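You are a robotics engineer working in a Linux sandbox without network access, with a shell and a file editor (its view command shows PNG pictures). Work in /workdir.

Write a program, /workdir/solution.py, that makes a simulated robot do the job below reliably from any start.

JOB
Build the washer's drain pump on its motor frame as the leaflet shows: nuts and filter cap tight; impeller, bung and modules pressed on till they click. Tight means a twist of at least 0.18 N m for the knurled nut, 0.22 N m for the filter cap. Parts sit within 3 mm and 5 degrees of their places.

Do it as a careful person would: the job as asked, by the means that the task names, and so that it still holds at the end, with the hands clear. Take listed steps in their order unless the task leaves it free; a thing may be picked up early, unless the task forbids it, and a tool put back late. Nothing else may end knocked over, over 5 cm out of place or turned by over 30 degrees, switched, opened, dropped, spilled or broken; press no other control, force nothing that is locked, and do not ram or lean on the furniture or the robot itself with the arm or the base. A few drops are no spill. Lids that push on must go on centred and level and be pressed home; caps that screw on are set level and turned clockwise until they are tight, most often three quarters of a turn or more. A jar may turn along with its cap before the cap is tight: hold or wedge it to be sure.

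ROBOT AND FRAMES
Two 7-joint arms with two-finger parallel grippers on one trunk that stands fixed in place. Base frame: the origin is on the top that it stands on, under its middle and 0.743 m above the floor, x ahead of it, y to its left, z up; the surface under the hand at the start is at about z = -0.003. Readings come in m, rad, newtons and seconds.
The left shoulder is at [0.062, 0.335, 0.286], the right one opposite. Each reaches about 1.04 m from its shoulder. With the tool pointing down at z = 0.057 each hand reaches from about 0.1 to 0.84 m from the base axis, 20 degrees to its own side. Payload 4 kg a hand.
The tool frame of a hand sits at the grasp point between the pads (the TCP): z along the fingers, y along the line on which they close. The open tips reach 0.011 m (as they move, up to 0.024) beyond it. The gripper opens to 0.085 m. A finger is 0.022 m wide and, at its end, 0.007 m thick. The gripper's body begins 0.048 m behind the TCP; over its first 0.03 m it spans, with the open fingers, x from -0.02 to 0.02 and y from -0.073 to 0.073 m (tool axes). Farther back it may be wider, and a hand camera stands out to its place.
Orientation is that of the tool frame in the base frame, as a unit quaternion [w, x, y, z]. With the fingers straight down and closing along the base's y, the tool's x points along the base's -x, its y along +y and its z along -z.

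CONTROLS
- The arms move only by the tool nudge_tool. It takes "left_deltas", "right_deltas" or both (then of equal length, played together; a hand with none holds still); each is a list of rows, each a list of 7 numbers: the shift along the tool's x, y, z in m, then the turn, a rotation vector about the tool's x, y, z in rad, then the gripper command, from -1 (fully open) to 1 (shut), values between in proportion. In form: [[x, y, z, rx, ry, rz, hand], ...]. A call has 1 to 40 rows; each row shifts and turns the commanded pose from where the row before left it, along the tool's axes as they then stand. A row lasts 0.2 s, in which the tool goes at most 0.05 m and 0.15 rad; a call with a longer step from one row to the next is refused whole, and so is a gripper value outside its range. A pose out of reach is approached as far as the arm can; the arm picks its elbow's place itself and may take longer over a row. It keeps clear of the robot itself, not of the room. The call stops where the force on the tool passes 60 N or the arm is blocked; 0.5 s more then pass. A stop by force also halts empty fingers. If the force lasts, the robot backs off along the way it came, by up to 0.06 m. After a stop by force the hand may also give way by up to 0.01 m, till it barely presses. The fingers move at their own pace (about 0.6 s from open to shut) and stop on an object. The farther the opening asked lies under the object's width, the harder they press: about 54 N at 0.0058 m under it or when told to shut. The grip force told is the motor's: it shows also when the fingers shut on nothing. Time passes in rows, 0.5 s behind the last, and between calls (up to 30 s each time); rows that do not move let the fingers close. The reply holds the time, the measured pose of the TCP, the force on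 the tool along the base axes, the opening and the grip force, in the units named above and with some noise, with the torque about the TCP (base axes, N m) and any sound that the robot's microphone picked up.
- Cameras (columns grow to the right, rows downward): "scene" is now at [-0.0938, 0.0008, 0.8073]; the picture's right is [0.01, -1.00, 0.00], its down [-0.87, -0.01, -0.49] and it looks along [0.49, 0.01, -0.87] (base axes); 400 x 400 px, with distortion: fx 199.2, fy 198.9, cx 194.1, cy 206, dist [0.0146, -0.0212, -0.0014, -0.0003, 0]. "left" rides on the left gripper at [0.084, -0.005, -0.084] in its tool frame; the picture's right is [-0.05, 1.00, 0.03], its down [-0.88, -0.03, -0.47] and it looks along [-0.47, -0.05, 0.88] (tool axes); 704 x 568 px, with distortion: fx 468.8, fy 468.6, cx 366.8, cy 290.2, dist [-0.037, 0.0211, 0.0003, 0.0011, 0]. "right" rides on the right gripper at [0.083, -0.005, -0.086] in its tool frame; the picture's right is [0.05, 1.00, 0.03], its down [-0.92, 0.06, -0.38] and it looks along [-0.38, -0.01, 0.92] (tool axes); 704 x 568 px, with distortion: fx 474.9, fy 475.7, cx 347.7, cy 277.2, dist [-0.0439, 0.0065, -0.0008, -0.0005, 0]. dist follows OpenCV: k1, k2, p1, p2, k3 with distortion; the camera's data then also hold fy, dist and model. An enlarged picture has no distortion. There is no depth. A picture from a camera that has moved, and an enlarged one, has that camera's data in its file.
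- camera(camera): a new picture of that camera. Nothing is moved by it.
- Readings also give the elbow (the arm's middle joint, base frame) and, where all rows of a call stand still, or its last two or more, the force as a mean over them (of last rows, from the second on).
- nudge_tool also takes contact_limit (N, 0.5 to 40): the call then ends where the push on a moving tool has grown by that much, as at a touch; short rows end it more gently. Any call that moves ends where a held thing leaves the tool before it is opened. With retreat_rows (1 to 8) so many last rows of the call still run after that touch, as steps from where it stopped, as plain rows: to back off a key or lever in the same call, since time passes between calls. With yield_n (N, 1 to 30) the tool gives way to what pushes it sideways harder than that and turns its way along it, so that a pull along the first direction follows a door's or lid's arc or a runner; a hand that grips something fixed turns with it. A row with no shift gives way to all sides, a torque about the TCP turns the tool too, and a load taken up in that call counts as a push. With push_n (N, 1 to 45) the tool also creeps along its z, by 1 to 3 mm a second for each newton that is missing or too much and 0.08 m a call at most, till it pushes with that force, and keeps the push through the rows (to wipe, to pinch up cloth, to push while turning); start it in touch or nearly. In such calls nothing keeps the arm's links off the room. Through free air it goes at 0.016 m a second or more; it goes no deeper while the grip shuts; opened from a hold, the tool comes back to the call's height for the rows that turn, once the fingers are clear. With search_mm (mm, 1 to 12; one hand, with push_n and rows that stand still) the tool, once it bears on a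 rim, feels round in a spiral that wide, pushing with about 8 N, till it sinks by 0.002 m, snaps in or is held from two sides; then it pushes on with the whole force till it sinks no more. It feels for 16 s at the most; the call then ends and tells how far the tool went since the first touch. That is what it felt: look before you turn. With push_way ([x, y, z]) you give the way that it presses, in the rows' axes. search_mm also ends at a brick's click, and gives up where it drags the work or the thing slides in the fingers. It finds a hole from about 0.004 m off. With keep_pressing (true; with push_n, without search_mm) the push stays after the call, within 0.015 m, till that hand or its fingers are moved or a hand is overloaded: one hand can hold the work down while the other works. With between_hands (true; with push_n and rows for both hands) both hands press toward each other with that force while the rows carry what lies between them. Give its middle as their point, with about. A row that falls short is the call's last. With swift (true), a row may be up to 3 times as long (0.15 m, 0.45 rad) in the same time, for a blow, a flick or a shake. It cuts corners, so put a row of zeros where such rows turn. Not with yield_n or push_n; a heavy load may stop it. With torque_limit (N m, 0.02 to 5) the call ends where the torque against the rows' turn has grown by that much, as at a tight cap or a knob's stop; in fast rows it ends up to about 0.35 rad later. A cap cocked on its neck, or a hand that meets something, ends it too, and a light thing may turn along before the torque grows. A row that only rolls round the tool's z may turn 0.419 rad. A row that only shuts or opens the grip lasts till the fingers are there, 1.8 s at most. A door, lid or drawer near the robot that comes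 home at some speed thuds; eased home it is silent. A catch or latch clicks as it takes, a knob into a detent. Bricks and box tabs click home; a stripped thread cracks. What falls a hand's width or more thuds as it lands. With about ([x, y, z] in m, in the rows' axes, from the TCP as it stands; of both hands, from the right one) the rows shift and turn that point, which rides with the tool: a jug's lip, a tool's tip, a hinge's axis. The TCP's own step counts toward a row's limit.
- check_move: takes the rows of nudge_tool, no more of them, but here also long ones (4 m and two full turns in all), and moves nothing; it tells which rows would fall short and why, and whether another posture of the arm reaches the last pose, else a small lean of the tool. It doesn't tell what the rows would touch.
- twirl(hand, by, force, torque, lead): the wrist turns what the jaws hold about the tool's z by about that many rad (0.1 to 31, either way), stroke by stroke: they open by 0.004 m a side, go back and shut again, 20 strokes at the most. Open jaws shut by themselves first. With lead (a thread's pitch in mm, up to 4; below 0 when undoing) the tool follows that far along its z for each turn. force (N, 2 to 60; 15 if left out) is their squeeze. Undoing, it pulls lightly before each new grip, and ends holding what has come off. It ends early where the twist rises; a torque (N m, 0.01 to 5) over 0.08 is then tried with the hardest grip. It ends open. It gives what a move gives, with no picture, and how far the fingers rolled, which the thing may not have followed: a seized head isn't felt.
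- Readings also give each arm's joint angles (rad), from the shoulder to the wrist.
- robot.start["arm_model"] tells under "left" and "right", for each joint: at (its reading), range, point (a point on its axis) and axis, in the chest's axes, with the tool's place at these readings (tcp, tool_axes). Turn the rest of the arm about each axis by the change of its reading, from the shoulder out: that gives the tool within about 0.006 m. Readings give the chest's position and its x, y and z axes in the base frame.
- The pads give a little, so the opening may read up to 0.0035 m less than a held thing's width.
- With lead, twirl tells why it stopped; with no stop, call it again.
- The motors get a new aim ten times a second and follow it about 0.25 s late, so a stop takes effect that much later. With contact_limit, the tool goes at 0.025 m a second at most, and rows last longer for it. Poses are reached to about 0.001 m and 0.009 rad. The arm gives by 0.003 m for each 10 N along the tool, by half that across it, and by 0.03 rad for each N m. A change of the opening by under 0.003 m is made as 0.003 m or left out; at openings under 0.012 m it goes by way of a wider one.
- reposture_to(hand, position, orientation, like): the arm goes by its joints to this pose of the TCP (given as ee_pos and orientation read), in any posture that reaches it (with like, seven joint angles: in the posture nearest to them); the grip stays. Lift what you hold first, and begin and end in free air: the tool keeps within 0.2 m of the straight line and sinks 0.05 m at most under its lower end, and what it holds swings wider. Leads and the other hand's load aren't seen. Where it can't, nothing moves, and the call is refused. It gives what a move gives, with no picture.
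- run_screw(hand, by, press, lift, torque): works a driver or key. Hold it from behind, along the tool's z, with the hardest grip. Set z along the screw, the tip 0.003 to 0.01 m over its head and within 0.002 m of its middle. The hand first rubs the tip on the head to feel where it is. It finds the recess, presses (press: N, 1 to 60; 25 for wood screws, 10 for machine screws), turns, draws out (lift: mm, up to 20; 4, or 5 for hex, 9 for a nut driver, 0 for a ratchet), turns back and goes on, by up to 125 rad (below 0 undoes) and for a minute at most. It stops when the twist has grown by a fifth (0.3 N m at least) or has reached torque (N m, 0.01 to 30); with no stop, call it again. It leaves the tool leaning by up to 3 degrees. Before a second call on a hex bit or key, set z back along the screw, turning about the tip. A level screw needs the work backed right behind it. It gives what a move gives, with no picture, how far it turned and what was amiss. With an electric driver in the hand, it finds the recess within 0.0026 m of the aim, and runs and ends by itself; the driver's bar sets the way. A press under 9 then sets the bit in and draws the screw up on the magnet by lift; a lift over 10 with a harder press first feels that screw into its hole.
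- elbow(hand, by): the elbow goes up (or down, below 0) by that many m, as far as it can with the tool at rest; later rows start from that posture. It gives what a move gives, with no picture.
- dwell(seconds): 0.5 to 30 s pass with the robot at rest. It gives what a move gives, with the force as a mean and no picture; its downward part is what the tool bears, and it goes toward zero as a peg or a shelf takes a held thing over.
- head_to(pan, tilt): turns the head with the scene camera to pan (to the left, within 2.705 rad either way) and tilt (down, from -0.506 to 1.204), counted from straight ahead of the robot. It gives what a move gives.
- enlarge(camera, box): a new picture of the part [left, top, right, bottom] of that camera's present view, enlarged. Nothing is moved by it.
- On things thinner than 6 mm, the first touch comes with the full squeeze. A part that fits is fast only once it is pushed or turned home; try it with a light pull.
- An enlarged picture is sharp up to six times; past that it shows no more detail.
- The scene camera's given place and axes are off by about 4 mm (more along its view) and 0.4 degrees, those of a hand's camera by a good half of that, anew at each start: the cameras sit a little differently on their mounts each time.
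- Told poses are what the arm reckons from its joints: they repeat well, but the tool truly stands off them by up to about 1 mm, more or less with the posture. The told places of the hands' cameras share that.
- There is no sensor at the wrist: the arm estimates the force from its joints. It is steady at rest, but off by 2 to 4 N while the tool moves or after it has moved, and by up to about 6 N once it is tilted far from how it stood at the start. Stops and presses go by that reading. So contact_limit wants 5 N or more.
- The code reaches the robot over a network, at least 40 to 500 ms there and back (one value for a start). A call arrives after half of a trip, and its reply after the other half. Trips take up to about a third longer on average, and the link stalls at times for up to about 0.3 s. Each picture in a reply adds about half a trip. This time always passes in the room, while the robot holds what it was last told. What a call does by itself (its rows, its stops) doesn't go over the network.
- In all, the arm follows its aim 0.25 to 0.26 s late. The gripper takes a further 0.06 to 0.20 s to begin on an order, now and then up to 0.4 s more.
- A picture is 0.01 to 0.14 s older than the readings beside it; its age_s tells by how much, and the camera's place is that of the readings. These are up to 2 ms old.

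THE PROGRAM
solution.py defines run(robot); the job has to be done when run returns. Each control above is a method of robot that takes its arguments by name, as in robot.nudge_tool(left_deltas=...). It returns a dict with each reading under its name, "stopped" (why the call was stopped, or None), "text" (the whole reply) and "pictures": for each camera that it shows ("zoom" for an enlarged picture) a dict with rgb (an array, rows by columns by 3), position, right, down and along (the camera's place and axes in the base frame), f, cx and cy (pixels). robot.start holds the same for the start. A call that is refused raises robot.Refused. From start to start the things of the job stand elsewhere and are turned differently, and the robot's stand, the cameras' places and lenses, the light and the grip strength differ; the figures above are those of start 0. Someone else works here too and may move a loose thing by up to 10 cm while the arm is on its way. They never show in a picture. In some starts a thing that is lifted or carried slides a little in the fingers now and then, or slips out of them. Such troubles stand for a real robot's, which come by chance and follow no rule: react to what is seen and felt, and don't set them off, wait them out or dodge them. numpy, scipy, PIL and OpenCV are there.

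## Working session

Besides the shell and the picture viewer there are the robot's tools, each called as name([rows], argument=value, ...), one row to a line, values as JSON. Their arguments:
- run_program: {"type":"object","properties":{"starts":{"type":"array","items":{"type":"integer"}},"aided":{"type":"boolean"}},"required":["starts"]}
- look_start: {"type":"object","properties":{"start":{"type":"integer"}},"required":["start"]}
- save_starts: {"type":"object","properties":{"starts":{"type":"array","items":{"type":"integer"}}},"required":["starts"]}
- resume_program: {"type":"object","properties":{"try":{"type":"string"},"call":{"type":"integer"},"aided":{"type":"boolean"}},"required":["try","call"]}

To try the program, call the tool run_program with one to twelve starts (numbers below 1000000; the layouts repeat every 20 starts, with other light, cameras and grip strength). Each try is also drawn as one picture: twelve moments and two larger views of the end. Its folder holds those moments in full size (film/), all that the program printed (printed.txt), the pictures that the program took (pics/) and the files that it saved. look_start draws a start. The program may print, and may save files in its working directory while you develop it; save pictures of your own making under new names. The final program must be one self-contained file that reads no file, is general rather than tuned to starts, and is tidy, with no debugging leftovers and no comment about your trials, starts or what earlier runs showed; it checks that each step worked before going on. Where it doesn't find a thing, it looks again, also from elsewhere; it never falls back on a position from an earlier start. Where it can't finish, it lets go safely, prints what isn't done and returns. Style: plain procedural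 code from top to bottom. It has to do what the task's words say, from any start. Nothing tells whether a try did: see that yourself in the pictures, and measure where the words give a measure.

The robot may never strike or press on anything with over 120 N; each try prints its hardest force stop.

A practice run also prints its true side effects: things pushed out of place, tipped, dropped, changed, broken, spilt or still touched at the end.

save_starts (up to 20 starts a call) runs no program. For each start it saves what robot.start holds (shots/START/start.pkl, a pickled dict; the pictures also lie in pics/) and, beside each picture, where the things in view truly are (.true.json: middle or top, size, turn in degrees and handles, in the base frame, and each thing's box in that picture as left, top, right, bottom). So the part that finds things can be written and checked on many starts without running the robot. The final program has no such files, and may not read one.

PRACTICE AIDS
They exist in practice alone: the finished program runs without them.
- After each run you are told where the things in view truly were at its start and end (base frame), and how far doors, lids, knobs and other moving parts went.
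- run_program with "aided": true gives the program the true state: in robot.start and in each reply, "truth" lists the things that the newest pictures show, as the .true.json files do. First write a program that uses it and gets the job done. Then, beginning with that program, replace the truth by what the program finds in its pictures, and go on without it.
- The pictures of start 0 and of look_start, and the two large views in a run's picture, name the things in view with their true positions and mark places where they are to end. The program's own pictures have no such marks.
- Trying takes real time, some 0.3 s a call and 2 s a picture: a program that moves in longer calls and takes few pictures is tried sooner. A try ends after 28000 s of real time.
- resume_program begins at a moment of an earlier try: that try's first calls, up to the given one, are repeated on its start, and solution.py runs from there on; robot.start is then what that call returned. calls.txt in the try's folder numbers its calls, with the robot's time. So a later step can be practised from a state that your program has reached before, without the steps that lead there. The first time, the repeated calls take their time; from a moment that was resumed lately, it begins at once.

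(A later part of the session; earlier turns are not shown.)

```bash
cd /workdir && cat src/90_fit.py
```

```text
# ---------------------------------------------------------------- fitting a part

def frame_shift(hand):
    """How the frame stands off its mapped pose for this hand's camera in the arm's present posture."""
    covers = things()[len(SHAPES["frame"]):]
    if arms[hand]["hold"]:
        covers += shape_of(arms[hand]["hold"]["part"]["kind"], tool(hand) @ arms[hand]["hold"]["pose"])
    frame = arms[hand]["frame"]
    where, support = fit([look(hand)], shape_of("frame"), frame, [0.7 * MM, 0.7 * MM, 0.1 * MM, 0.001, 0.001, 0.003], covers)
    note("frame %.2f" % support, (where[:3, 3] - frame[:3, 3]) / MM)
    return (where if support > 0.4 else frame) @ inverse(world["frame"])


def click_home(hand, place, hardest):
    """Press harder and harder until a click is heard. The loaded arm would drift sideways
    and wedge the part, so the tool is steered back over its place at each step."""
    unloaded = reading(hand, "wrist_force")
    for force in range(9, hardest + 1, 4):
        back = place - tool(hand)[:3, 3] + 0.15 * MM * (reading(hand, "wrist_force") - unloaded)
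        if state["clicked"] or push(hand, [pose(back * [1, 1, 0]) @ aim(hand)] * 6, force):
            break


def upright(hand, held, goal, period):
    """The tool's pose that brings the held part to the goal with the least turn that its symmetry allows."""
    twist = yaw_of(inverse(goal) @ tool(hand) @ held)
    return goal @ spin((twist - (wrap(twist, 2 * np.pi * period) if period else 0)) * Z) @ inverse(held)


def circles(target, radius, high, low, turns):
    """Poses that wind round the target from one height over it to another, and end in the middle."""
    offsets = np.tile(circle(radius, 0, 9), (turns, 1)) + np.linspace(high, low, 9 * turns)[:, None] * Z
    return [pose(offset) @ target for offset in offsets] + [raised(target, low)] * 2


def lower_ring(hand, target, depth):
    """Work a rubber ring down in small circles, as it catches on every edge. Returns whether it is home."""
    kind = arms[hand]["hold"]["part"]["kind"]
    seat = target @ arms[hand]["hold"]["pose"]
    if kind == "gasket":
        # On the collar's rim the grip eases, so that the ring gets round.
        move(hand, raised(target, depth - 0.003))
        grip(hand, width_of(kind) - 2.5 * MM)
        cruise(hand, circles(target, 2.5 * MM, depth - 0.004, 0, 4))
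        return True
    cruise(hand, circles(target, MM, depth, depth - 0.006, 3))
    note("tip", (tool(hand)[:3, 3] - target[:3, 3] - depth * Z) / MM, reading(hand, "wrist_force"))
    if (tool(hand) @ check_hold(hand))[2, 2] < np.cos(0.13):
        return False
    cruise(hand, circles(target, MM, depth - 0.006, -MM, 4))
    note("lowered", (tool(hand)[:3, 3] - target[:3, 3]) / MM, reading(hand, "wrist_force"))
    # The seal grips the shaft by now and would take the rotor along if it were drawn back.
    return kind == "seal" or gap(tool(hand) @ check_hold(hand), seat)[0] < 0.003


def lower(hand, target, depth):
    """Lower the held part by that depth onto its pins, feeling for them if need be. Returns whether it is on them."""
    kind, held = arms[hand]["hold"]["part"]["kind"], arms[hand]["hold"]["pose"]
    slack = depth - 0.7 * MM if kind in CLICKS else (2.5 + 1.4 * THREADS[kind][0]) * MM if kind in THREADS else 1.8 * MM
    slack = 4 * MM if kind == "impeller" else slack
    move(hand, raised(target, depth + 0.008))
    move(hand, raised(target, depth + 0.003))
    if kind in SQUEEZES:
        return lower_ring(hand, target, depth)
    state["clicked"] = False
    move(hand, raised(target, -0.003), stride=0.003, contact_limit=8)
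    note("lowered", (tool(hand)[:3, 3] - target[:3, 3]) / MM, reading(hand, "wrist_force"), state["reply"]["stopped"] is not None, state["reply"].get("heard"))
    if tool(hand)[2, 3] - target[2, 3] > min(slack, 0.0065):
        push(hand, [aim(hand)] * 8, 12, search_mm=3)
        note("searched", (tool(hand)[:3, 3] - target[:3, 3]) / MM, "tilt %.1f" % np.degrees(gap(tool(hand), target)[1]), ((tool(hand) - target) @ held)[:3, 3] / MM)
        # Feeling round leaves the tool leaning, so it is set straight about the part's foot.
        move(hand, pose(((tool(hand) - target) @ held)[:3, 3]) @ target)
    miss = inverse(target @ held) @ tool(hand) @ check_hold(hand)
    if miss[2, 3] > slack or length(miss[:2, 3]) > 0.005:
        return False
    if kind not in CLICKS:
        return True
    click_home(hand, between(tool(hand), target, 0.5)[:3, 3], 37)
    return state["clicked"] or (tool(hand) @ check_hold(hand))[2, 2] > np.cos(0.15)


def insert(hand, goal, depth):
    """Take the held part over its pins and leave it at the goal, that depth under their tips."""
    kind = arms[hand]["hold"]["part"]["kind"]
    travel(hand, raised(goal @ inverse(arms[hand]["hold"]["pose"]), depth + 0.016))
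    for _ in range(3):
        held = check_hold(hand)
        target = upright(hand, held, frame_shift(hand) @ goal, KINDS[kind]["period"])
        if gap(tool(hand), target)[1] > 0.3:
            raise Trouble(f"the {kind} has turned in the fingers")
        if lower(hand, target, depth):
            note("end", (tool(hand)[:3, 3] - target[:3, 3]) / MM)
            return release(hand, target @ held)
        move(hand, raised(tool(hand), target[2, 3] + depth + 0.014 - tool(hand)[2, 3]), stride=0.008)
    arms[hand]["hold"]["part"]["examined"] = False
    raise Trouble(f"the {kind} does not go on")


def stand_over(part, height, opening):
    """Bring a hand, opened that wide, over a part on its pins. Returns it and its pose with the tips at that height."""
    maps, options = obstacles(part), []
    targets = [downward(apply(part["seat"], (height + tip_reach(opening)) * Z), side * np.pi / 12) for side in range(24)]
    for hand in HANDS:
        points = hand_points(hand, opening)
        options += [(effort(hand, raised(target, 0.005), maps, points) + np.dot(gap(tool(hand), target), (0.3, 0.005)),
                     hand, target) for target in targets]
    _, hand, target = min(options, key=lambda option: option[0])
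    park(other(hand))
    travel(hand, raised(target, 0.04), min(opening + 0.03, OPEN))
    target = frame_shift(hand) @ target
    follow(hand, [raised(target, 0.03)] * 4, opening)
    return hand, target


def press_seal(part):
    """Press the seal down the shaft with the finger tips, twisting it to and fro so that it does not stick.
    Returns the hand and whether the seal got down."""
    opening = 13.5 * MM * world["scale"]
    hand, target = stand_over(part, 11 * MM * world["scale"], opening)
    move(hand, raised(target, -0.003), stride=0.003, contact_limit=8)
    note("touched", (tool(hand)[:3, 3] - target[:3, 3]) / MM, reading(hand, "wrist_force"), np.degrees(yaw_of(target)))
    for force in (16, 20, 25, 30, 35):
        level = raised(target, aim(hand)[2, 3] - target[2, 3])
        follow(hand, [level @ spin(0.5 * np.sin(phase) * Z) for phase in np.linspace(0, 6 * np.pi, 31)], push_n=force)
        miss = (tool(hand) - target)[:3, 3]
        note("pressed", miss / MM, reading(hand, "wrist_force"), state["reply"]["stopped"])
        if miss[2] < MM:
            break
    move(hand, raised(tool(hand), 0.025 - miss[2]), stride=0.005)
    move(hand, raised(target, HOVER), 0.06)
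    return hand, length(miss) < 0.004


def press_home(part):
    """Press on the top of a part that stands on its pin and would not click in the grip.
    Returns the hand and whether it clicked."""
    top = apply(part["seat"], 2 * middle_of(part["kind"]))
    _, hand, target, _ = touches(top, yaw_of(part["seat"]), obstacles(part))[0]
    park(other(hand))
    travel(hand, raised(target, 0.03), 0)
    touched = move(hand, raised(target, -0.004), stride=0.003, contact_limit=8)["stopped"]
    note("top", (tool(hand) - target)[:3, 3] / MM, target[2, :3])
    if touched:
        click_home(hand, tool(hand)[:3, 3], 45)
    if touched and not state["clicked"]:
        push(hand, circles(aim(hand), MM, 0, 0, 2), 45)
    note("top pressed", (tool(hand) - target)[:3, 3] / MM)
    move(hand, raised(tool(hand), HOVER), stride=0.01)
    grip(hand, 0.04)
    return hand, state["clicked"]


def screw_tight(part):
    """Turn down a nut or the cap that rests on its thread. Returns the hand and whether it came tight."""
    kind = part["kind"]
    pitch, torque = THREADS[kind]
    height, opening = (GRIPS[kind][1] - GRIPS[kind][2]) * MM * world["scale"], width_of(kind) + 0.008
    hand, target = stand_over(part, height + tip_reach(width_of(kind)) - tip_reach(opening), opening)
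    for _ in range(8):
        move(hand, target, stride=0.004, contact_limit=8)
        stopped = call("twirl", hand=hand, by=13, force=30, torque=torque, lead=pitch)["stopped"]
        note("twirl", (tool(hand)[:3, 3] - target[:3, 3]) / MM, extra(state["reply"]))
        reckon_aim(hand, True)
        target = target @ spin(yaw_of(inverse(target) @ tool(hand)) * Z)
        if stopped:
            break
    grip(hand, width_of(kind) + 0.012)
    move(hand, raised(aim(hand), HOVER), stride=0.015)
    return hand, "rose to the torque" in str(stopped)


def height_seen(hand, part):
    """How high over its seat the hand's camera shows the part on its pins, in a list that is empty if it does not."""
    kind, seat = part["kind"], frame_shift(hand) @ part["seat"]
    poses = [raised(seat, height) @ spin(yaw * Z) for height in np.arange(0, part["depth"] + 0.004, 0.004)
             for yaw in (np.arange(0, np.pi, 0.2) if kind == "cap" else [0])]
    view = look(hand, corners(shape_of(kind, poses[0]) + shape_of(kind, poses[-1])), 0.008)
    where, score = locate(view, kind, poses, 0.003, things(part))
    ray = where[:3, 3] - view["eye"][:3, 3]
    miss = where[:3, 3] - seat[:3, 3]
    miss -= ray * (miss[:2] @ ray[:2]) / (ray[:2] @ ray[:2] + 0.01 * ray @ ray)
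    note("pic seat", kind, "%.2f" % score, miss / MM, "%.2f" % length(unit(ray)[:2]))
    turned = kind == "housing" and gap(where, seat)[1] > 2
    return [miss[2]] if score > 0.45 and not turned and length(miss[:2]) < 0.003 and length(unit(ray)[:2]) > 0.3 else []


def check_seat(hand, part):
    """See, from more sides if in doubt, how high over its seat the part is, and note its pose."""
    heights = height_seen(hand, part) if hand else []
    for side in (0.5, -0.5, 1):
        if np.median(heights or np.inf) > SEATED:
            hand = visit(apply(part["seat"], 2 * middle_of(part["kind"])),
                         side * np.pi + np.array([0, 0.5, -0.5]), (-0.15, 0), (0.17, 0.22))
            heights += height_seen(hand, part) if hand else []
    height = np.median(heights or np.inf)
    part["pose"] = part["seat"] if height <= SEATED else raised(part["seat"], height) if heights else None
    return height


def bring(part):
    """Take a part from wherever it lies and put it on its pins. Returns the hand that did."""
    kind = part["kind"]
    for _ in range(5):
        if not (part["examined"] or examine(part, apply(part["pose"], middle_of(kind)))):
            find_again(part)
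        step = plan(part, raised(part["seat"], part["short"]))
        if "drag" in step:
            note("== plan drag", kind, step["hand"], "%.2f" % step["cost"], step["drag"][1] / MM, (part["pose"] @ step["drag"][0])[:3, 2])
            drag(part, step["hand"], *step["drag"])
            continue
        note("== plan", kind, step["hand"], "%.2f" % step["cost"], "lean %.0f" % np.degrees(np.arcsin((part["pose"] @ step["grasp"])[2, 0])), "halfway" * ("halfway" in step))
        turned = part["pose"][2, 2] < 0.9
        take(part, step["hand"], step["grasp"])
        part["barred"] = []
        if "halfway" not in step:
            insert(step["hand"], step["goal"], part["depth"] - part["short"])
            return step["hand"]
        set_down(step["hand"], step["goal"])
        part["examined"] &= not turned
    raise Trouble(f"no grasp takes the {kind} to its seat")


def fit_part(part):
    """Fit a part, going on from wherever it is now, and check that it sits."""
    kind, seat, hand, firm = part["kind"], part["seat"], None, True
    if part["pose"] is None:
        find_again(part)
    miss = apply(part["pose"] - seat, middle_of(kind))
    askew = gap(part["pose"], seat)[1] > 0.1 if kind == "housing" else abs(part["pose"][2, 2]) < 0.995
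    if length(miss[:2]) > 0.003 or kind not in ("seal", *THREADS, *CLICKS) and (miss[2] > SEATED or askew):
        hand = bring(part)
    if kind in THREADS:
        hand, firm = screw_tight(part)
    elif kind == "seal":
        hand, firm = press_seal(part)
    elif kind in CLICKS and not state["clicked"]:
        hand, firm = press_home(part)
    if check_seat(hand, part) > SEATED or not firm:
        part["last"] = seat[:3, 3]
        raise Trouble(f"the {kind} is not firmly in its seat")
    part["fitted"] = True


def persist(tries, step, *arguments):
    """Do a step, and after a trouble do it anew with empty hands."""
    for tries_left in range(tries)[::-1]:
        try:
            for hand in HANDS:
                let_go(hand)
            return step(*arguments)
        except Trouble as trouble:
            note("!!!! TROUBLE", trouble)
            if not tries_left:
                raise


# The leaflet's steps. Per part, in mm on the frame: its seat, the height at which it meets its
# pins, and the height at which the fingers leave it.
STEPS = [
    ("rotor", (0, 0, 24), 42, 24),
    ("coil", (29.7, 0, 24), 54, 24), ("coil", (-29.7, 0, 24), 54, 24),
    ("plate", (0, 0, 56), 101.5, 56),
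    ("gasket", (0, 0, 64), 80, 64), ("seal", (0, 0, 64), 88, 74),
    ("impeller", (0, 0, 78), 88, 78),
    ("housing", (0, 0, 72), 101.5, 72),
    ("buffer", (66, 0, 78), 101.5, 78), ("buffer", (-66, 0, 78), 101.5, 78),
    ("nut", (66, 0, 87), 101.5, 92), ("nut", (-66, 0, 87), 101.5, 92),
    ("filter", (0, 0, 100.3), 134, 100.3),
    ("cap", (0, 0, 121), 146, 128),
    ("capacitor", (40, -55, 20), 30, 20), ("cut-out", (-40, -55, 20), 30, 20), ("bung", (0, -45, 92.5), 101.5, 92.5),
]


def run(robot):
    wake(robot)
    try:
        if not resumed():
            parts[:] = [dict(kind=step[0], pose=None, last=0.4 * X, barred=[], doubted=[], examined=False, fitted=False) for step in STEPS]
            persist(3, survey)
        size = world["scale"] * MM
        for part, (kind, place, entry, left_at) in zip(parts, STEPS):
            if part["fitted"]: continue
            checkpoint()
            part.update(seat=world["frame"] @ pose(size * np.multiply(place, (world["blue side"], 1, 1))),
                        depth=size * (entry - place[2]), short=size * (left_at - place[2]))
            persist(10, fit_part, part)
    except Trouble as trouble:
        print(f"Gave up, as {trouble}. Not fitted:", ", ".join(part["kind"] for part in parts if not part["fitted"]))
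    for hand in HANDS:
        try:
            persist(3, park, hand)
        except Trouble as trouble:
            print(f"The {hand} hand is not parked, as {trouble}.")
            grip(hand, OPEN)
```

```bash
cd /workdir && cat src/30_fit.py src/35_find.py
```

```text
# ---------------------------------------------------------------- fitting shapes to pictures
# A view holds an undistorted picture, its lens (f, centre) and the camera's pose (eye).

def tones(rgb):
    """Log brightness and two log colour ratios; shade changes only the first of them."""
    red, green, blue = np.moveaxis(np.log(np.asarray(rgb, np.float32) + 20), -1, 0)
    return np.stack([(red + green + blue) / 3, red - green, (red + green) / 2 - blue], -1)


def project(view, points):
    local = apply(inverse(view["eye"]), points)
    return view["centre"] + view["f"] * local[..., :2] / np.maximum(local[..., 2:], 0.01)


def on_level(view, pixels, height):
    """Where the rays through these pixels meet a level plane."""
    flat = (np.asarray(pixels, float) - view["centre"]) / view["f"]
    rays = flat @ view["eye"][:3, :2].T + view["eye"][:3, 2]
    return view["eye"][:3, 3] + rays * (height - view["eye"][2, 3]) / np.minimum(rays[..., 2:], -0.05)


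def in_picture(view, pixels, margin=2):
    return ((pixels >= margin) & (pixels < np.array(view["rgb"].shape[1::-1]) - 1 - margin)).all(-1)


def sample(image, pixels):
    return cv2.remap(image, np.asarray(pixels, np.float32), None, cv2.INTER_LINEAR,
                     borderMode=cv2.BORDER_REPLICATE)


def edges_of(view, shape, covers, spacing):
    """Visible points along a shape's edges, their normals in the picture, and which lie on outlines."""
    eye = view["eye"][:3, 3]
    points, normals, owner = [], [], []
    for index, body in enumerate(shape):
        hull = cv2.convexHull(project(view, body["points"]).astype(np.float32), returnPoints=False)
        runs = [(body["points"][hull[:, 0]], index)]
        runs += [(rim, -1) for rim, side in body["rims"] if side @ unit(eye - rim.mean(0)) > 0.2]
        for run_points, whose in runs:
            closed = np.vstack([run_points, run_points[:1]])
            steps = np.diff(project(view, closed), axis=0)
            way = np.r_[0, np.cumsum(length(steps))]
            count = int(np.clip(way[-1] * length(closed[0] - eye) / view["f"] / spacing, 8, 400))
            stops = np.interp((np.arange(count) + 0.5) / count * way[-1], way, np.arange(len(way)))
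            first = np.minimum(stops.astype(int), len(steps) - 1)
            points.append(closed[first] + (stops - first)[:, None] * (closed[first + 1] - closed[first]))
            normals.append(unit(steps[first][:, ::-1] * [1, -1]))
            owner.append(np.full(count, whose))
    points, normals, owner = np.vstack(points), np.vstack(normals), np.concatenate(owner)
    seen = in_picture(view, project(view, points))
    seen[seen] = ~hidden(points[seen], eye, shape + covers + view["fingers"], owner[seen])
    return points[seen], normals[seen], owner[seen] >= 0


def nearest_edges(view, pixels, normals, reach):
    """Offsets along the normals to the likeliest edges in the picture, and their strengths (0 to 1)."""
    stride = max(1.0, reach / 6)
    offsets = np.arange(-int(2 * reach / stride) - 3, int(2 * reach / stride) + 4) * stride
    line = pixels[:, None] + offsets[:, None] * normals[:, None]
    sideways = (normals[:, ::-1] * [1, -1])[:, None] * stride
    profile = np.mean([sample(view["tones"], line + k * sideways) for k in (-2.4, -1.2, 0, 1.2, 2.4)], 0)
    slope = length((profile[:, 2:] - profile[:, :-2]) * [1, 1.3, 1.3])
    before, middle, after = slope[:, :-2], slope[:, 1:-1], slope[:, 2:]
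    strength = middle ** 2 / (middle ** 2 + 0.05 ** 2)
    merit = strength * middle ** 0.3 * np.exp(-0.5 * (offsets[2:-2] / reach) ** 2)
    merit *= (middle >= before) & (middle > after)
    best = np.arange(len(pixels)), merit.argmax(1)
    shift = 0.5 * (after - before)[best] / np.maximum((2 * middle - before - after)[best], 1e-6)
    return offsets[2:-2][best[1]] + stride * np.clip(shift, -0.5, 0.5), strength[best] * (merit[best] > 0)


def fit(views, shape, start, play, covers=(), reach=2 * MM, axes=np.eye(3), pivot=None):
    """Refine a shape's pose on the edges in the views. play gives how far it may be off: shifts
    along and turns about the given axes. Returns the pose and the share of its outline that was met."""
    result = start.copy()
    middle = (corners(shape).min(0) + corners(shape).max(0)) / 2 if pivot is None else pivot
    spacing = max(0.6 * MM, length(corners(shape) - middle).max() / 55)
    play = np.maximum(play, 1e-7)
    both = np.kron(np.eye(2), axes)
    reaches = [r for r in reach * 0.7 ** np.arange(12) if r > 0.2 * MM] + [0.18 * MM] * 2
    support = 0.0
    for reach in reaches:
        centre = apply(result, middle)
        rows = []
        for view in views:
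            points, normals, outline = edges_of(view, placed(shape, result), list(covers), spacing)
            if len(points) < 8:
                continue
            local = apply(inverse(view["eye"]), points)
            pixel = local[:, 2] / view["f"]
            width = max(reach / pixel.mean(), 1.0)
            offset, strength = nearest_edges(view, project(view, points), normals, width)
            way = np.c_[normals, -(normals * local[:, :2]).sum(1) / local[:, 2]] @ view["eye"][:3, :3].T
            rows.append(np.c_[np.c_[way, np.cross(points - centre, way)] @ both, offset * pixel,
                              width * pixel, strength, outline])
        if not rows:
            return start, 0.0
        rows = np.vstack(rows)
        slopes, (offset, width, strength, outline) = rows[:, :6], rows[:, 6:].T
        drift = np.r_[centre - apply(start, middle), turn_vector(result @ inverse(start))] @ both
        step = np.zeros(6)
        for tolerance in (1.5, 0.8, 0.5, 0.5):
            agree = strength / (1 + ((offset - slopes @ step) / (tolerance * width)) ** 2) ** 2
            weights = agree * (0.5 + 0.5 * outline) * spacing / (3 * MM) / (0.05 * MM + 0.25 * width) ** 2
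            step = np.linalg.solve(slopes.T @ (weights[:, None] * slopes) + np.diag(play ** -2.0),
                                   slopes.T @ (weights * offset) - drift / play ** 2)
        met = np.abs(offset - slopes @ step) < np.maximum(width, 0.3 * MM)
        support = (strength * met * outline).sum() / max(outline.sum(), 8)
        step = both @ step
        result = pose(centre + step[:3], turn(step[3:])) @ pose(-centre) @ result
    return result, support


# ---------------------------------------------------------------- finding things on the bench

CORNER = np.array([-0.06, -0.84])
world = dict(level=0.0, scale=0.96, cartons=np.zeros((420, 240), np.float32), frame=pose(-Z), leaflet=[])
parts = []


def shape_of(kind, a=np.eye(4)):
    return placed(SHAPES[kind], a, world["scale"] * MM)


def middle_of(kind):
    return corners(shape_of(kind))[:, 2].max() / 2 * Z


def size_of(kind):
    return length(np.ptp(corners(shape_of(kind)), axis=0))


def bottom_of(kind, a):
    return corners(shape_of(kind, a))[:, 2].min()


def grid(xs, ys):
    return np.stack(np.meshgrid(xs, ys), -1)


def against_bench(view):
    """Hue, colour strength and brightness of each pixel, taken against the bench top round it."""
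    height, width = view["rgb"].shape[:2]
    small = view["tones"][4::8, 4::8]
    spots = on_level(view, grid(range(4, width, 8), range(4, height, 8)), world["level"])
    inside = 0.02 + ((np.abs(spots[..., 0] - 0.35) < 0.33) & (np.abs(spots[..., 1]) < 0.5))
    inside = inside * (small[..., 0] > np.percentile(small[..., 0], 70) - 0.7)
    tint = np.array([0.03, 0.1])
    for spread in (0.15, 0.1, 0.07, 0.05, 0.04):
        weights = inside * np.exp(-0.5 * (length(small[..., 1:] - tint) / spread) ** 2) + 1e-9
        tint = np.average(small[..., 1:].reshape(-1, 2), 0, weights.ravel())
    light = np.median(small[..., 0][weights > 0.3 * weights.max()])
    blur = min(0.07 * view["f"] / 8 / np.median(length(spots - view["eye"][:3, 3])), 40)
    for _ in range(3):
        share = weights * np.exp(-0.5 * ((small[..., 0] - light) / 0.2) ** 2) + 1e-9
        light = cv2.GaussianBlur(share * small[..., 0], (0, 0), blur) / cv2.GaussianBlur(share, (0, 0), blur)
    colour = view["tones"][..., 1:] - np.float32(tint)
    return np.dstack([np.degrees(np.arctan2(colour[..., 1], colour[..., 0])) % 360, length(colour),
                      view["tones"][..., 0] - cv2.resize(np.float32(light), (width, height))])


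def painted(view, paints):
    """How well each pixel agrees with one of these paints (0 to 1)."""
    if "colours" not in view:
        view["colours"] = against_bench(view)
        detail = length(view["tones"] - cv2.GaussianBlur(view["tones"], (0, 0), 1.5))
        view["detail"] = np.uint8(255 * np.clip(cv2.blur(detail, (5, 5)) / 0.02 - 0.4, 0, 1))
    if paints not in view:
        ranges = np.float32([PAINTS[name] for name in paints.split()])
        inside = [(np.minimum(view["colours"] - low, high - view["colours"]) / np.float32([10, 0.1, 0.16])).min(-1)
                  for low, high in ranges.transpose(0, 2, 1)]
        view[paints] = np.uint8(255 * np.clip(0.5 + np.max(inside, 0), 0, 1))
    return view[paints] / np.float32(255)


def covered(view, pixels, shape, distance=2.0):
    """Which pixels show the shape within that distance of the camera."""
    eye = view["eye"][:3, 3]
    rays = unit((pixels - view["centre"]) / view["f"] @ view["eye"][:3, :2].T + view["eye"][:3, 2])
    return hidden(eye + distance * rays, eye, shape)


def distinct(found, distance, angle):
    """The (pose, score) entries, best first, without those that lie near a better one."""
    kept = []
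    for where, score in sorted(found, key=lambda entry: -entry[1])[:30]:
        if not any(np.less(gap(where, better), (distance, angle)).all() for better, _ in kept):
            kept.append((where, score))
    return kept


def match(view, shape, poses, spread, paints, covers):
    """The poses, each shifted on the bench by up to spread to where its edges fit best; best first."""
    size = length(np.ptp(corners(shape), axis=0))
    middle = apply(poses[0], corners(shape).mean(0))
    pixel = length(middle - view["eye"][:3, 3]) / view["f"]
    step = max(1.0, min(size / 30, 0.001 + size / 80) / pixel)
    slack = int(spread / pixel / step) + 1
    half = int(1.1 * size / pixel / step) + slack
    origin = project(view, middle) - half * step
    window = origin + step * grid(range(2 * half + 1), range(2 * half + 1))
    patch = sample(cv2.blur(view["tones"], (int(step) | 1,) * 2), window) * np.float32([1, 1.3, 1.3])
    slope_y, slope_x = np.gradient(patch, axis=(0, 1))
    field = ((slope_x + 1j * slope_y) ** 2).sum(-1)
    field *= 1 / (np.abs(field) + 0.3 * ndimage.maximum_filter(np.abs(field), 5) + 0.025 ** 2)
    if paints:
        field *= 0.4 + 0.6 * ndimage.maximum_filter(sample(painted(view, paints), window), 5)
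    shifts = grid(range(-slack, slack + 1), range(-slack, slack + 1)).reshape(-1, 2)
    found = []
    for guess in poses:
        points, normals, outline = edges_of(view, placed(shape, guess), covers, 2 * pixel * step)
        cells = np.clip(np.int32((project(view, points) - origin) / step + 0.5), slack, 2 * half - slack)
        weights = (0.3 + 0.7 * outline) * (normals[:, 0] - 1j * normals[:, 1]) ** 2
        scores = (field.ravel()[(shifts[:, None] + cells) @ [1, 2 * half + 1]] @ weights).real
        place = on_level(view, project(view, middle) + step * shifts[scores.argmax()], middle[2])
        found.append((pose(place - middle) @ guess, scores.max() / (np.abs(weights).sum() + 8)))
    return distinct(found, 9, 0.4)


def paint_share(view, shape, paints, covers):
    """How much better the paints fill the shape's outline than its surroundings, and how much of it shows."""
    outline = project(view, corners(shape))
    low, high = outline.min(0) - 0.15 * np.ptp(outline, axis=0), outline.max(0) + 0.15 * np.ptp(outline, axis=0)
    pixels = grid(*np.linspace(low, high, 28).T).reshape(-1, 2)
    inside = covered(view, pixels, shape)
    seen = in_picture(view, pixels) & ~covered(view, pixels, covers + view["fingers"],
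                                               length(corners(shape).mean(0) - view["eye"][:3, 3]))
    values = sample(painted(view, paints), pixels[None])[0]
    shares = [(values * part).sum() / (part.sum() + 3) for part in (seen & inside, seen & ~inside)]
    return shares[0] - 0.7 * shares[1], (seen & inside).sum() / (inside.sum() + 1)


def resting(kind, place, down, yaw):
    """The pose of a part that lies on the bench with this direction of its own down, its middle over the place."""
    axis = np.cross(down, -Z) if abs(down[2]) < 0.99 else X
    axes = turn(yaw * Z) @ turn(unit(axis) * np.arccos(-unit(down)[2]))
    return pose([*(place - axes @ middle_of(kind))[:2], world["level"] - (corners(shape_of(kind)) @ axes[2]).min()], axes)


def stances(kind, place, downs, step=None):
    """Poses in which a part may lie at the place, turned in steps."""
    step = step or np.clip(0.016 / np.ptp(corners(shape_of(kind))), 0.1, 0.27)
    return [resting(kind, place, down, yaw) for down in downs
            for yaw in np.arange(0, 6.2 * (KINDS[kind]["period"] if abs(down[2]) > 0.99 else 1) + 0.01, step)]


def likeness(view, kind, where, support, covers):
    """How well the view shows the part at a pose at which that share of its outline was met (0 to about 1)."""
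    share, seen = paint_share(view, shape_of(kind, where), KINDS[kind]["paints"], covers)
    return support / FAINT.get(kind, 1) * np.clip(KINDS[kind]["plain"] + 1.7 * share, 0, 1) * min(1, 2 * seen)


def facing(view, where, covers):
    """The housing's pose or the one half a turn from it, whichever has its spout where the view shows it."""
    body, spouts = shape_of("housing")[:4], shape_of("housing")[4:]
    return max((where, where @ spin(np.pi * Z)), key=lambda way: fit(
        [view], spouts, way, [0.2 * MM] * 3 + [0.002] * 3, covers + placed(body, way), 0.6 * MM)[1])


def locate(view, kind, poses, spread, covers=()):
    """The pose near one of the given ones at which the view shows the part best, and a score (0 to 1)."""
    shape, paints, plain, covers = shape_of(kind), KINDS[kind]["paints"], KINDS[kind]["plain"], list(covers)
    size = length(np.ptp(corners(shape), axis=0))
    lift, tilt = (6 * MM, 0.1) if kind == "plate" else (0.05 * MM, 0.002)
    play, found = [5 * MM, 5 * MM, lift, tilt, tilt, 0.15], []
    for guess, _ in match(view, shape, poses, spread, plain < 0.5 and paints, covers)[:2]:
        where, support = fit([view], shape, guess, play, covers, MM + size / 50)
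        if kind == "housing" and abs(where[2, 2]) > 0.9:
            where, support = fit([view], shape, facing(view, where, covers), play, covers, MM)
        found.append((where, likeness(view, kind, where, support, covers)))
    return max(found, key=lambda entry: entry[1])


def silhouette(view, shape, margin):
    """Which pixels lie within the outlines of the shape's solids or that many pixels off them."""
    mask = np.zeros(view["rgb"].shape[:2], np.uint8)
    for body in shape:
        cv2.fillConvexPoly(mask, cv2.convexHull(np.int32(project(view, body["points"]))), 1)
    return cv2.dilate(mask, np.ones((2 * margin + 1,) * 2)) > 0


def seen_from_above(views, paints, height, covers):
    """Spots of a level 4 mm grid over the bench, and the paint that each view shows there (NaN if it does not)."""
    spots = CORNER + 4 * MM * (grid(range(240), range(420)) + 0.25)
    spots = np.dstack([spots, np.full(spots.shape[:2], world["level"] + height)])
    layers = []
    for view in views:
        image = np.where(silhouette(view, covers, 3) | silhouette(view, view["fingers"], 10),
                         np.float32(np.nan), painted(view, paints))
        pixels = project(view, spots)
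        layers.append(np.where(in_picture(view, pixels), sample(image, pixels), np.nan))
    return spots, np.array(layers)


def likely_places(views, kind, covers, count):
    """Places where the views show a patch of the part's paint and size; likeliest first."""
    width, height = KINDS[kind]["patch"]
    paint = 0
    for paints, weight in ((KINDS[kind]["paints"], 1), ("detail", KINDS[kind]["plain"] ** 2)):
        spots, layers = seen_from_above(views, paints, height * MM, covers)
        paint += weight * np.nansum(layers, 0) / (np.isfinite(layers).sum(0) + 0.5)
    paint *= world["cartons"] < 0.04
    merit = ndimage.gaussian_filter(paint, width / 12) - ndimage.gaussian_filter(paint, width / 4)
    peaks = (merit == ndimage.maximum_filter(merit, width // 4 | 1)) & (merit > 0.03)
    peaks &= (np.abs(spots[..., 0] - 0.41) < 0.41) & (np.abs(spots[..., 1]) < 0.66)
    return spots[peaks][np.argsort(-merit[peaks])[:count]]


def clarity(view, place, covers):
    """How well a view shows what lies round a place."""
    points = place + circle(0.025, 0, 8)
    seen = in_picture(view, project(view, points)) & ~hidden(points, view["eye"][:3, 3], covers + view["fingers"])
    return seen.mean() ** 2 * view["f"] / length(place - view["eye"][:3, 3])


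def agreement(views, kind, where, spread, covers):
    """The score of the two views that show the part best near this pose, less for how far they place it apart."""
    found = sorted(((*locate(view, kind, [where], spread, covers), view) for view in views), key=lambda entry: entry[1])[-2:]
    apart = length(apply(found[0][0] - found[-1][0], middle_of(kind))[:2]) / gap(found[0][2]["eye"], where)[0]
    return (found[0][1] + found[-1][1]) / 2 - np.clip(10 * apart - 0.1, 0, 0.15)


def search(views, kind, downs, covers, count, places=12):
    """Up to count poses at which the views agree on such a part, with their scores; best first."""
    found = []
    for place in likely_places(views, kind, covers, places):
        if sum(score > 0.85 for _, score in distinct(found, 0.012, 9)) >= count:
            break
        best = sorted(views, key=lambda view: -clarity(view, place, covers))[:3]
        spread = 0.006 + min(0.25 * np.ptp(corners(shape_of(kind))), 0.03)
        where, score = max((locate(view, kind, stances(kind, place, downs), spread, covers) for view in best[:2]),
                           key=lambda entry: entry[1])
        if score > 0.3:
            found.append((where, agreement(best, kind, where, 3 * MM, covers)))
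    return distinct(found, 0.012, 9)


def likely_points(views, kind, count):
    """Points at any height at which several views show a patch of the part's paint and size; likeliest first."""
    width, points, merits = min(KINDS[kind]["patch"][0], 56), [], []
    for height in np.arange(0.005, 0.17, 0.005):
        spots, layers = seen_from_above(views, KINDS[kind]["paints"], height, [])
        narrow, wide = (ndimage.gaussian_filter(np.nan_to_num(layers), (0, blur, blur)) for blur in (width / 12, width / 4))
        merit = np.where(np.isfinite(layers), narrow - wide, 1).min(0)
        merits.append(merit * (np.isfinite(layers).sum(0) > 1) * (world["cartons"] < 0.04))
        points.append(spots)
    merits = np.array(merits)
    peaks = (merits == ndimage.maximum_filter(merits, (7, 5, 5))) & (merits > 0.02)
    return np.array(points)[peaks][np.argsort(-merits[peaks])[:count]]


def search_askew(views, kind, covers, guesses):
    """Poses and scores for a part that may lie on or against something, any way up."""
    shape, size, found = shape_of(kind), size_of(kind), []
    ways = [spin(tilt * axis) @ spin(yaw * Z) @ pose(-middle_of(kind)) for tilt in np.linspace(0, np.pi, 9)
            for axis in circle(1, 0, 1 + int(14 * np.sin(tilt))) for yaw in np.arange(0, 6 * KINDS[kind]["period"] + 0.1, 0.39)]
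    for guess in guesses + list(likely_points(views, kind, 8)):
        clear = sorted(views, key=lambda view: -clarity(view, guess if guess.ndim == 1 else guess[:3, 3], covers))[:3]
        starts = [(guess, 0)] if guess.ndim == 2 else match(
            clear[0], shape, [pose(guess) @ way for way in ways], 0.003 + size / 8, KINDS[kind]["paints"], covers)
        for where, _ in starts[:5]:
            for reach in (2 * MM + size / 20, MM + size / 50):
                where, _ = fit(clear, shape, where, [8 * MM] * 3 + [0.3] * 3, covers, reach)
            if bottom_of(kind, where) > world["level"] - 0.003:
                found.append((where, agreement(clear, kind, where, MM, covers) - 0.05 + 0.02 * where[2, 2]))
        if any(score > 0.75 for _, score in found):
            break
    return found


def sightings(views, kind):
    """Poses at which the views seem to show such a part, flat on the bench or else askew, with scores; best first."""
    covers = things()
    found = distinct([entry for down in KINDS[kind]["downs"] for entry in search(views, kind, [down], covers, 1)], 0.012, 0.5)
    if len(views) > 1 and not any(score > 0.85 for _, score in found):
        found += search_askew(views, kind, covers, [where for where, _ in found[:2]])
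    return distinct(found, 0.015, 9)
```

```bash
cd /workdir && cat src/37_map.py src/60_survey.py
```

```text
# ---------------------------------------------------------------- what is in the way
# The bench is mapped as heights over its top, on a grid of 2 mm.

CELL = 2 * MM
MARGINS = np.array([-2, 0, 2, 4, 6, 10, 16, 22]) * MM


def rise_across(views, points):
    """How much the brightness rises from column to column of a grid of points, over all rows and views."""
    rises = []
    for view in views:
        pixels = project(view, points)
        light = sample(np.where(silhouette(view, view["fingers"], 10), np.float32(np.nan), view["tones"][..., 0]), pixels)
        light = np.where(in_picture(view, pixels), light, np.nan)
        rises.append(np.tanh(ndimage.correlate1d(light, [-0.5] * 5 + [0] + [0.5] * 5)))
    return np.nansum(rises, (0, 1)) / (np.isfinite(rises).sum((0, 1)) + 5)


def find_leaflet(views):
    """The shape of the leaflet's board, which leans back behind the frame."""
    backs, sides = np.arange(0.07, 0.22, 0.002), np.arange(-0.34, 0.34, 0.002)
    strip = backs[:, None] * Y + np.linspace(-0.12, 0.12, 25)[:, None, None] * X
    turns = [world["frame"] @ spin(angle * Z) for angle in np.arange(-0.2, 0.2, 0.015)]
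    rises = np.array([rise_across(views, apply(turned, strip + 2 * MM * Z)) for turned in turns])
    foot = turns[rises.max(1).argmax()] @ pose(backs[rises.max(0).argmax()] * Y)
    rises = rise_across(views, apply(foot @ spin(SLOPE * X), sides[:, None] * X + np.linspace(0.01, 0.2, 30)[:, None, None] * Y))
    widths = sides - sides[:, None]
    merits = (rises[:, None] - rises) * (np.abs(widths - 0.41) < 0.04)
    left, right = sides[merits.max(1).argmax()], sides[merits.max(0).argmax()]
    return placed(SHAPES["leaflet"], foot @ pose((left + right) / 2 * X), (right - left) / 424)


def carton_heights(views, paints, covers):
    """Heights of the cartons: they stand as high as all views show card, or labels within card."""
    for view in views:
        card = cv2.morphologyEx(np.uint8(painted(view, paints) > 0.5), cv2.MORPH_OPEN, np.ones((3, 3)))
        regions, _ = ndimage.label(~(cv2.dilate(card, np.ones((5, 5))) > 0) & ~silhouette(view, view["fingers"], 8))
        view["carton"] = cv2.erode(np.uint8(255 * ((np.bincount(regions.ravel()) < 28000)[regions] | (regions == 0))),
                                   np.ones((5, 5)))
    standing, heights = True, np.float32(0)
    for height in np.arange(0.003, 0.23, 0.015):
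        _, layers = seen_from_above(views, "carton", height, covers)
        standing = standing & ~(layers < 0.5).any(0) & (layers > 0.5).any(0)
        heights = heights + np.float32(0.015) * standing
    heights = cv2.morphologyEx(heights, cv2.MORPH_CLOSE, np.ones((5, 5)))
    cores = cv2.morphologyEx(np.uint8(heights > 0.04), cv2.MORPH_OPEN, np.ones((9, 9)))
    return cv2.dilate(heights, np.ones((5, 5))) * (heights > 0) * cv2.dilate(cores, np.ones((9, 9)))


def wood_heights(views, covers):
    """Heights of the flat wooden things on the bench."""
    _, layers = seen_from_above(views, "wood", 0.011, covers)
    regions, _ = ndimage.label(np.nansum(layers, 0) > 0.5 * (np.isfinite(layers).sum(0) + 0.5))
    return np.float32(0.012) * ndimage.binary_dilation((np.bincount(regions.ravel()) > 12)[regions] & (regions > 0))


def height_map(shape):
    """The heights of cartons and wood with the solids of a shape added."""
    heights = cv2.resize(world["cartons"], None, fx=2, fy=2, interpolation=cv2.INTER_NEAREST)
    for body in shape:
        outline = cv2.convexHull(np.int32((body["points"][:, :2] - CORNER) / CELL + 0.5))
        cells = cv2.findNonZero(cv2.fillConvexPoly(np.zeros(heights.shape, np.uint8), outline, 1))
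        if cells is not None:
            (columns, rows), roof = cells[:, 0].T, body["planes"][body["planes"][:, 2] > 0.1]
            tops = (-((CORNER + CELL * cells[:, 0]) @ roof[:, :2].T + roof[:, 3]) / roof[:, 2]).min(1)
            heights[rows, columns] = np.maximum(heights[rows, columns], tops - world["level"])
    return heights


def things(without=None):
    """The shapes of the frame, the leaflet and every part whose place is known, but for one."""
    known = [part for part in parts if part is not without and part["pose"] is not None]
    return sum((shape_of(part["kind"], part["pose"]) for part in known),
               shape_of("frame", world["frame"]) + world["leaflet"])


def obstacles(without=None):
    """Height maps of the robot's own stands and all things but one, widened by each of the margins."""
    stands = sum((disc(75, 0, 330, at=place[:2] / MM) for place in (shoulder("left"), shoulder("right"), -0.03 * X)), [])
    heights = height_map(things(without) + placed(stands, np.eye(4), MM))
    return np.array([cv2.morphologyEx(heights, cv2.MORPH_DILATE if cells > 0 else cv2.MORPH_ERODE,
                                      cv2.getStructuringElement(cv2.MORPH_ELLIPSE, (2 * abs(cells) + 1,) * 2))
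                     for cells in np.int32(np.round(MARGINS / CELL))])


def depths_in(maps, points):
    """How far the points lie under the surface of each height map."""
    columns, rows = np.clip(np.int32((points[:, :2] - CORNER) / CELL + 0.5), 0, np.array(maps.shape[:-3:-1]) - 1).T
    return maps[..., rows, columns] + world["level"] - points[:, 2]


def skin(shape, spacing):
    """Points all over the surface of a shape."""
    points = []
    for body in shape:
        spans = [np.linspace(low, high, int((high - low) / spacing) + 2)
                 for low, high in zip(body["points"].min(0), body["points"].max(0))]
        lattice = np.stack(np.meshgrid(*spans), -1).reshape(-1, 3)
        outside = (lattice @ body["planes"][:, :3].T + body["planes"][:, 3]).max(1)
        points += [lattice[(outside < 0.5 * MM) & (outside > -0.7 * spacing)],
                   body["points"][::1 + len(body["points"]) // 70]]
    return np.vstack(points)


def hand_points(hand, opening):
    return np.vstack([skin(finger_shape(opening), 7 * MM), skin(wrist_shape(arms[hand]["mount"]), 16 * MM)])


def crowding(maps, target, points):
    """How near these points of the tool come to anything at the target: 0 if well clear, from 1 on in touch."""
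    wanted = np.interp(-points[:, 2], [0, 0.09], [0.007, 0.026])
    depths = depths_in(maps, apply(target, points))
    near = depths + np.minimum(MARGINS[:, None], wanted - 0.007) > 0
    return (near * np.clip(1 - MARGINS[:, None] / wanted, 0, 1) ** 2).max() + max(depths[0].max(), 0) / 0.01


# ---------------------------------------------------------------- getting to know the bench

def outward(hand):
    return 1 if hand == "left" else -1


def perch(hand, x, y):
    """Bring the hand high over its own side, its camera looking straight down, and untwist the arm there."""
    target = downward((x, outward(hand) * (y + 0.04), 0.35), outward(hand) * np.pi / 2, 0.4)
    if gap(tool(hand), target)[0] > 0.03:
        travel(hand, target, OPEN)
        if np.abs(reading(hand, "joint angles")[[2, 4]]).max() > 1.0:
            note("untwist", hand, reading(hand, "joint angles"))
            with suppress(Trouble):
                reposture(hand, target, posture(hand, target, 0))
            note("now", reading(hand, "joint angles"))


def park(hand):
    perch(hand, 0.26, 0.55)


def frame_views(hand):
    """Views of the frame from far and near and from several sides."""
    frame, views = world["frame"], []
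    for distance, aside in ((0.42, 2.9), (0.42, 0.4), (0.24, 0.4), (0.24, 2.3), (0.24, 1.2)):
        yaw = heading_of(hand, frame[:3, 3]) + outward(hand) * aside
        options = [eye_on(hand, apply(frame, 0.03 * Z), nearer * distance, yaw - outward(hand) * back * aside, lean)
                   for lean in (0, -0.25, 0.25) for nearer in (1, 0.9) for back in (0, 0.2, 0.4)]
        options = [option for option in options if option[2, 3] > 0.14 and posture(hand, option) is not None]
        if options:
            travel(hand, options[0], OPEN)
            call("dwell", seconds=0.5)
            views.append(look(hand, corners(shape_of("frame", frame)), 0.025))
    return views


def measure_frame(hand):
    """Per clear view of the frame: the camera's told pose, and the frame's pose from there if its scale were 1."""
    seen = []
    for view in frame_views(hand):
        where, _ = locate(view, "frame", [world["frame"] @ spin(a * Z) for a in (-0.06, -0.03, 0, 0.03, 0.06)], 0.03)
        for reach in (6 * MM, 3 * MM):
            where, support = fit([view], shape_of("frame"), where, [0.02] * 6, reach=reach)
        if support > 0.55:
            where = inverse(view["eye"]) @ where
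            seen.append((view["tool"] @ arms[hand]["mount"], pose(where[:3, 3] / world["scale"], where[:3, :3])))
    if len(seen) < 3:
        raise Trouble(f"the {hand} camera does not make out the frame")
    return seen


def calibrate(seen, felt):
    """Find how the cameras truly sit, the frame's pose and the kit's scale from what each hand has seen and felt."""
    def unpack(x):
        return [(hand, pose(shift, turn(twist)), pose(place) @ world["frame"] @ spin(tilt))
                for hand, (shift, twist, place, tilt) in zip(seen, x[1:].reshape(-1, 4, 3))]

    def misfit(x):
        rows = []
        for hand, trim, frame in unpack(x):
            for eye, where in seen[hand]:
                error = inverse(frame) @ eye @ trim @ pose(x[0] * where[:3, 3], where[:3, :3])
                rows += [error[:3, 3] / (0.25 * MM), turn_vector(error) / 0.002]
            rows += [trim[:3, 3] / (3 * MM), turn_vector(trim) / 0.005, frame[2, :2] / 0.002,
                     (frame[2, 3] + 24 * MM * x[0] - np.array(felt[hand] or sum(felt.values(), []))) / (0.1 * MM)]
        return np.concatenate(rows)

    x = least_squares(misfit, np.r_[world["scale"], np.zeros(12 * len(seen))], x_scale=MM, loss="soft_l1", f_scale=2).x
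    for hand, trim, frame in unpack(x):
        arms[hand].update(trim=trim, frame=pose(frame[:3, 3], turn(yaw_of(frame) * Z)))
    frames = [arms[hand]["frame"] for hand in seen]
    frame = between(frames[0], frames[-1], 0.5)
    world.update(frame=frame, level=frame[2, 3], scale=x[0])


def touch_core(hand):
    """The height of the frame's core as felt by a light touch, in a list that is empty if none was felt."""
    frame = world["frame"]
    spot = apply(frame, world["scale"] * MM * np.array([0, -20, 24]))
    for side in (1, -1):
        touching = downward(spot + tip_reach(0) * Z, yaw_of(frame) + side * np.pi / 2)
        if posture(hand, raised(touching, 0.1)) is not None:
            travel(hand, raised(touching, 0.1), 0)
            move(hand, raised(touching, 0.02), stride=0.03)
            touched = move(hand, raised(touching, -0.014), stride=3 * MM, contact_limit=6)["stopped"]
            height = tool(hand)[2, 3] - tip_reach(0)
            move(hand, raised(touching, 0.1))
            if touched and abs(height - spot[2]) < 0.012:
                return [height]
    return []


def sweep(hand):
    """Views that cover the hand's side of the bench."""
    views = []
    for x, y in ((0.56, 0.06), (0.24, 0.06), (0.26, 0.3), (0.56, 0.3), (0.54, 0.5), (0.26, 0.55)):
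        perch(hand, x, y)
        views.append(look(hand))
    return views


def find_parts(views):
    """Give a place to each part that the views show. In doubt, a part lies the way that its kind mostly does."""
    for kind in list(KINDS)[1:]:
        wanted, (usual, *others) = [part for part in parts if part["kind"] == kind], KINDS[kind]["downs"]
        found = search(views, kind, [usual], things(), len(wanted))
        if others and sum(score > 0.75 for _, score in found) < len(wanted):
            found += [(where, score - 0.1) for where, score in search(views, kind, others, things(), len(wanted))]
        for part, (where, score) in zip(wanted, distinct(found, 0.012, 9)):
            note("found", kind, where[:3, 3], "%.2f" % score, "up %.1f" % where[2, 2])
            if score > 0.4:
                part.update(pose=where, examined=where[2, 2] > 0.9 and kind not in MODULES)


def blue_side(views):
    """On which side of the frame, 1 or -1, the blue module's socket is."""
    sockets = apply(world["frame"], world["scale"] * MM * np.array([[[40, -61, 20], [-40, -61, 20]]]))
    right, left = sum(sample(painted(view, "blue"), project(view, sockets)) * in_picture(view, project(view, sockets))
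                      for view in views)[0]
    note("blue", right, left)
    return 1 if right >= left else -1


def find_frame(views):
    """Find roughly where the frame stands and how large the kit is."""
    found = []
    for scale in (0.92, 0.95, 0.98, 1.01):
        world["scale"] = scale
        found += [(score, scale, where) for where, score in search(views, "frame", [-Z], [], 1, 4)]
    note("frames", [("%.2f" % score, scale, "%.0f" % np.degrees(yaw_of(where))) for score, scale, where in found])
    if not found:
        raise Trouble("the motor frame was not found")
    _, world["scale"], world["frame"] = max(found, key=lambda entry: entry[0])


def survey():
    """Find the frame, calibrate both hands on it, and map the bench with the parts on it."""
    world["cartons"][:] = 0.26
    park("right")
    views = sweep("left") + sweep("right")
    world["cartons"][:] = 0
    find_frame(views)
    seen, felt = {}, {}
    for hand in HANDS[::-1]:
        world["leaflet"] = find_leaflet(views)
        world["cartons"] = carton_heights(views, "card", things())
        park(other(hand))
        seen[hand], felt[hand] = measure_frame(hand), []
        calibrate(seen, felt)
        felt[hand] = touch_core(hand)
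        calibrate(seen, felt)
        note(hand, arms[hand]["frame"][:3, 3] / MM, world["scale"], felt[hand])
        for view in views:
            view["eye"] = view["tool"] @ arms[view["hand"]]["mount"] @ arms[view["hand"]]["trim"]
    world["leaflet"], world["blue side"] = find_leaflet(views), blue_side(views)
    find_parts(views)
    # The plate hides most of its wooden rest.
    plates = [body for part in parts if part["kind"] == "plate" and part["pose"] is not None for body in shape_of("plate", part["pose"])]
    wood = np.maximum(wood_heights(views, things()), np.minimum(height_map(plates), 0.01)[::2, ::2])
    world["cartons"] = np.maximum(carton_heights(views, "card white", things()), wood)
```

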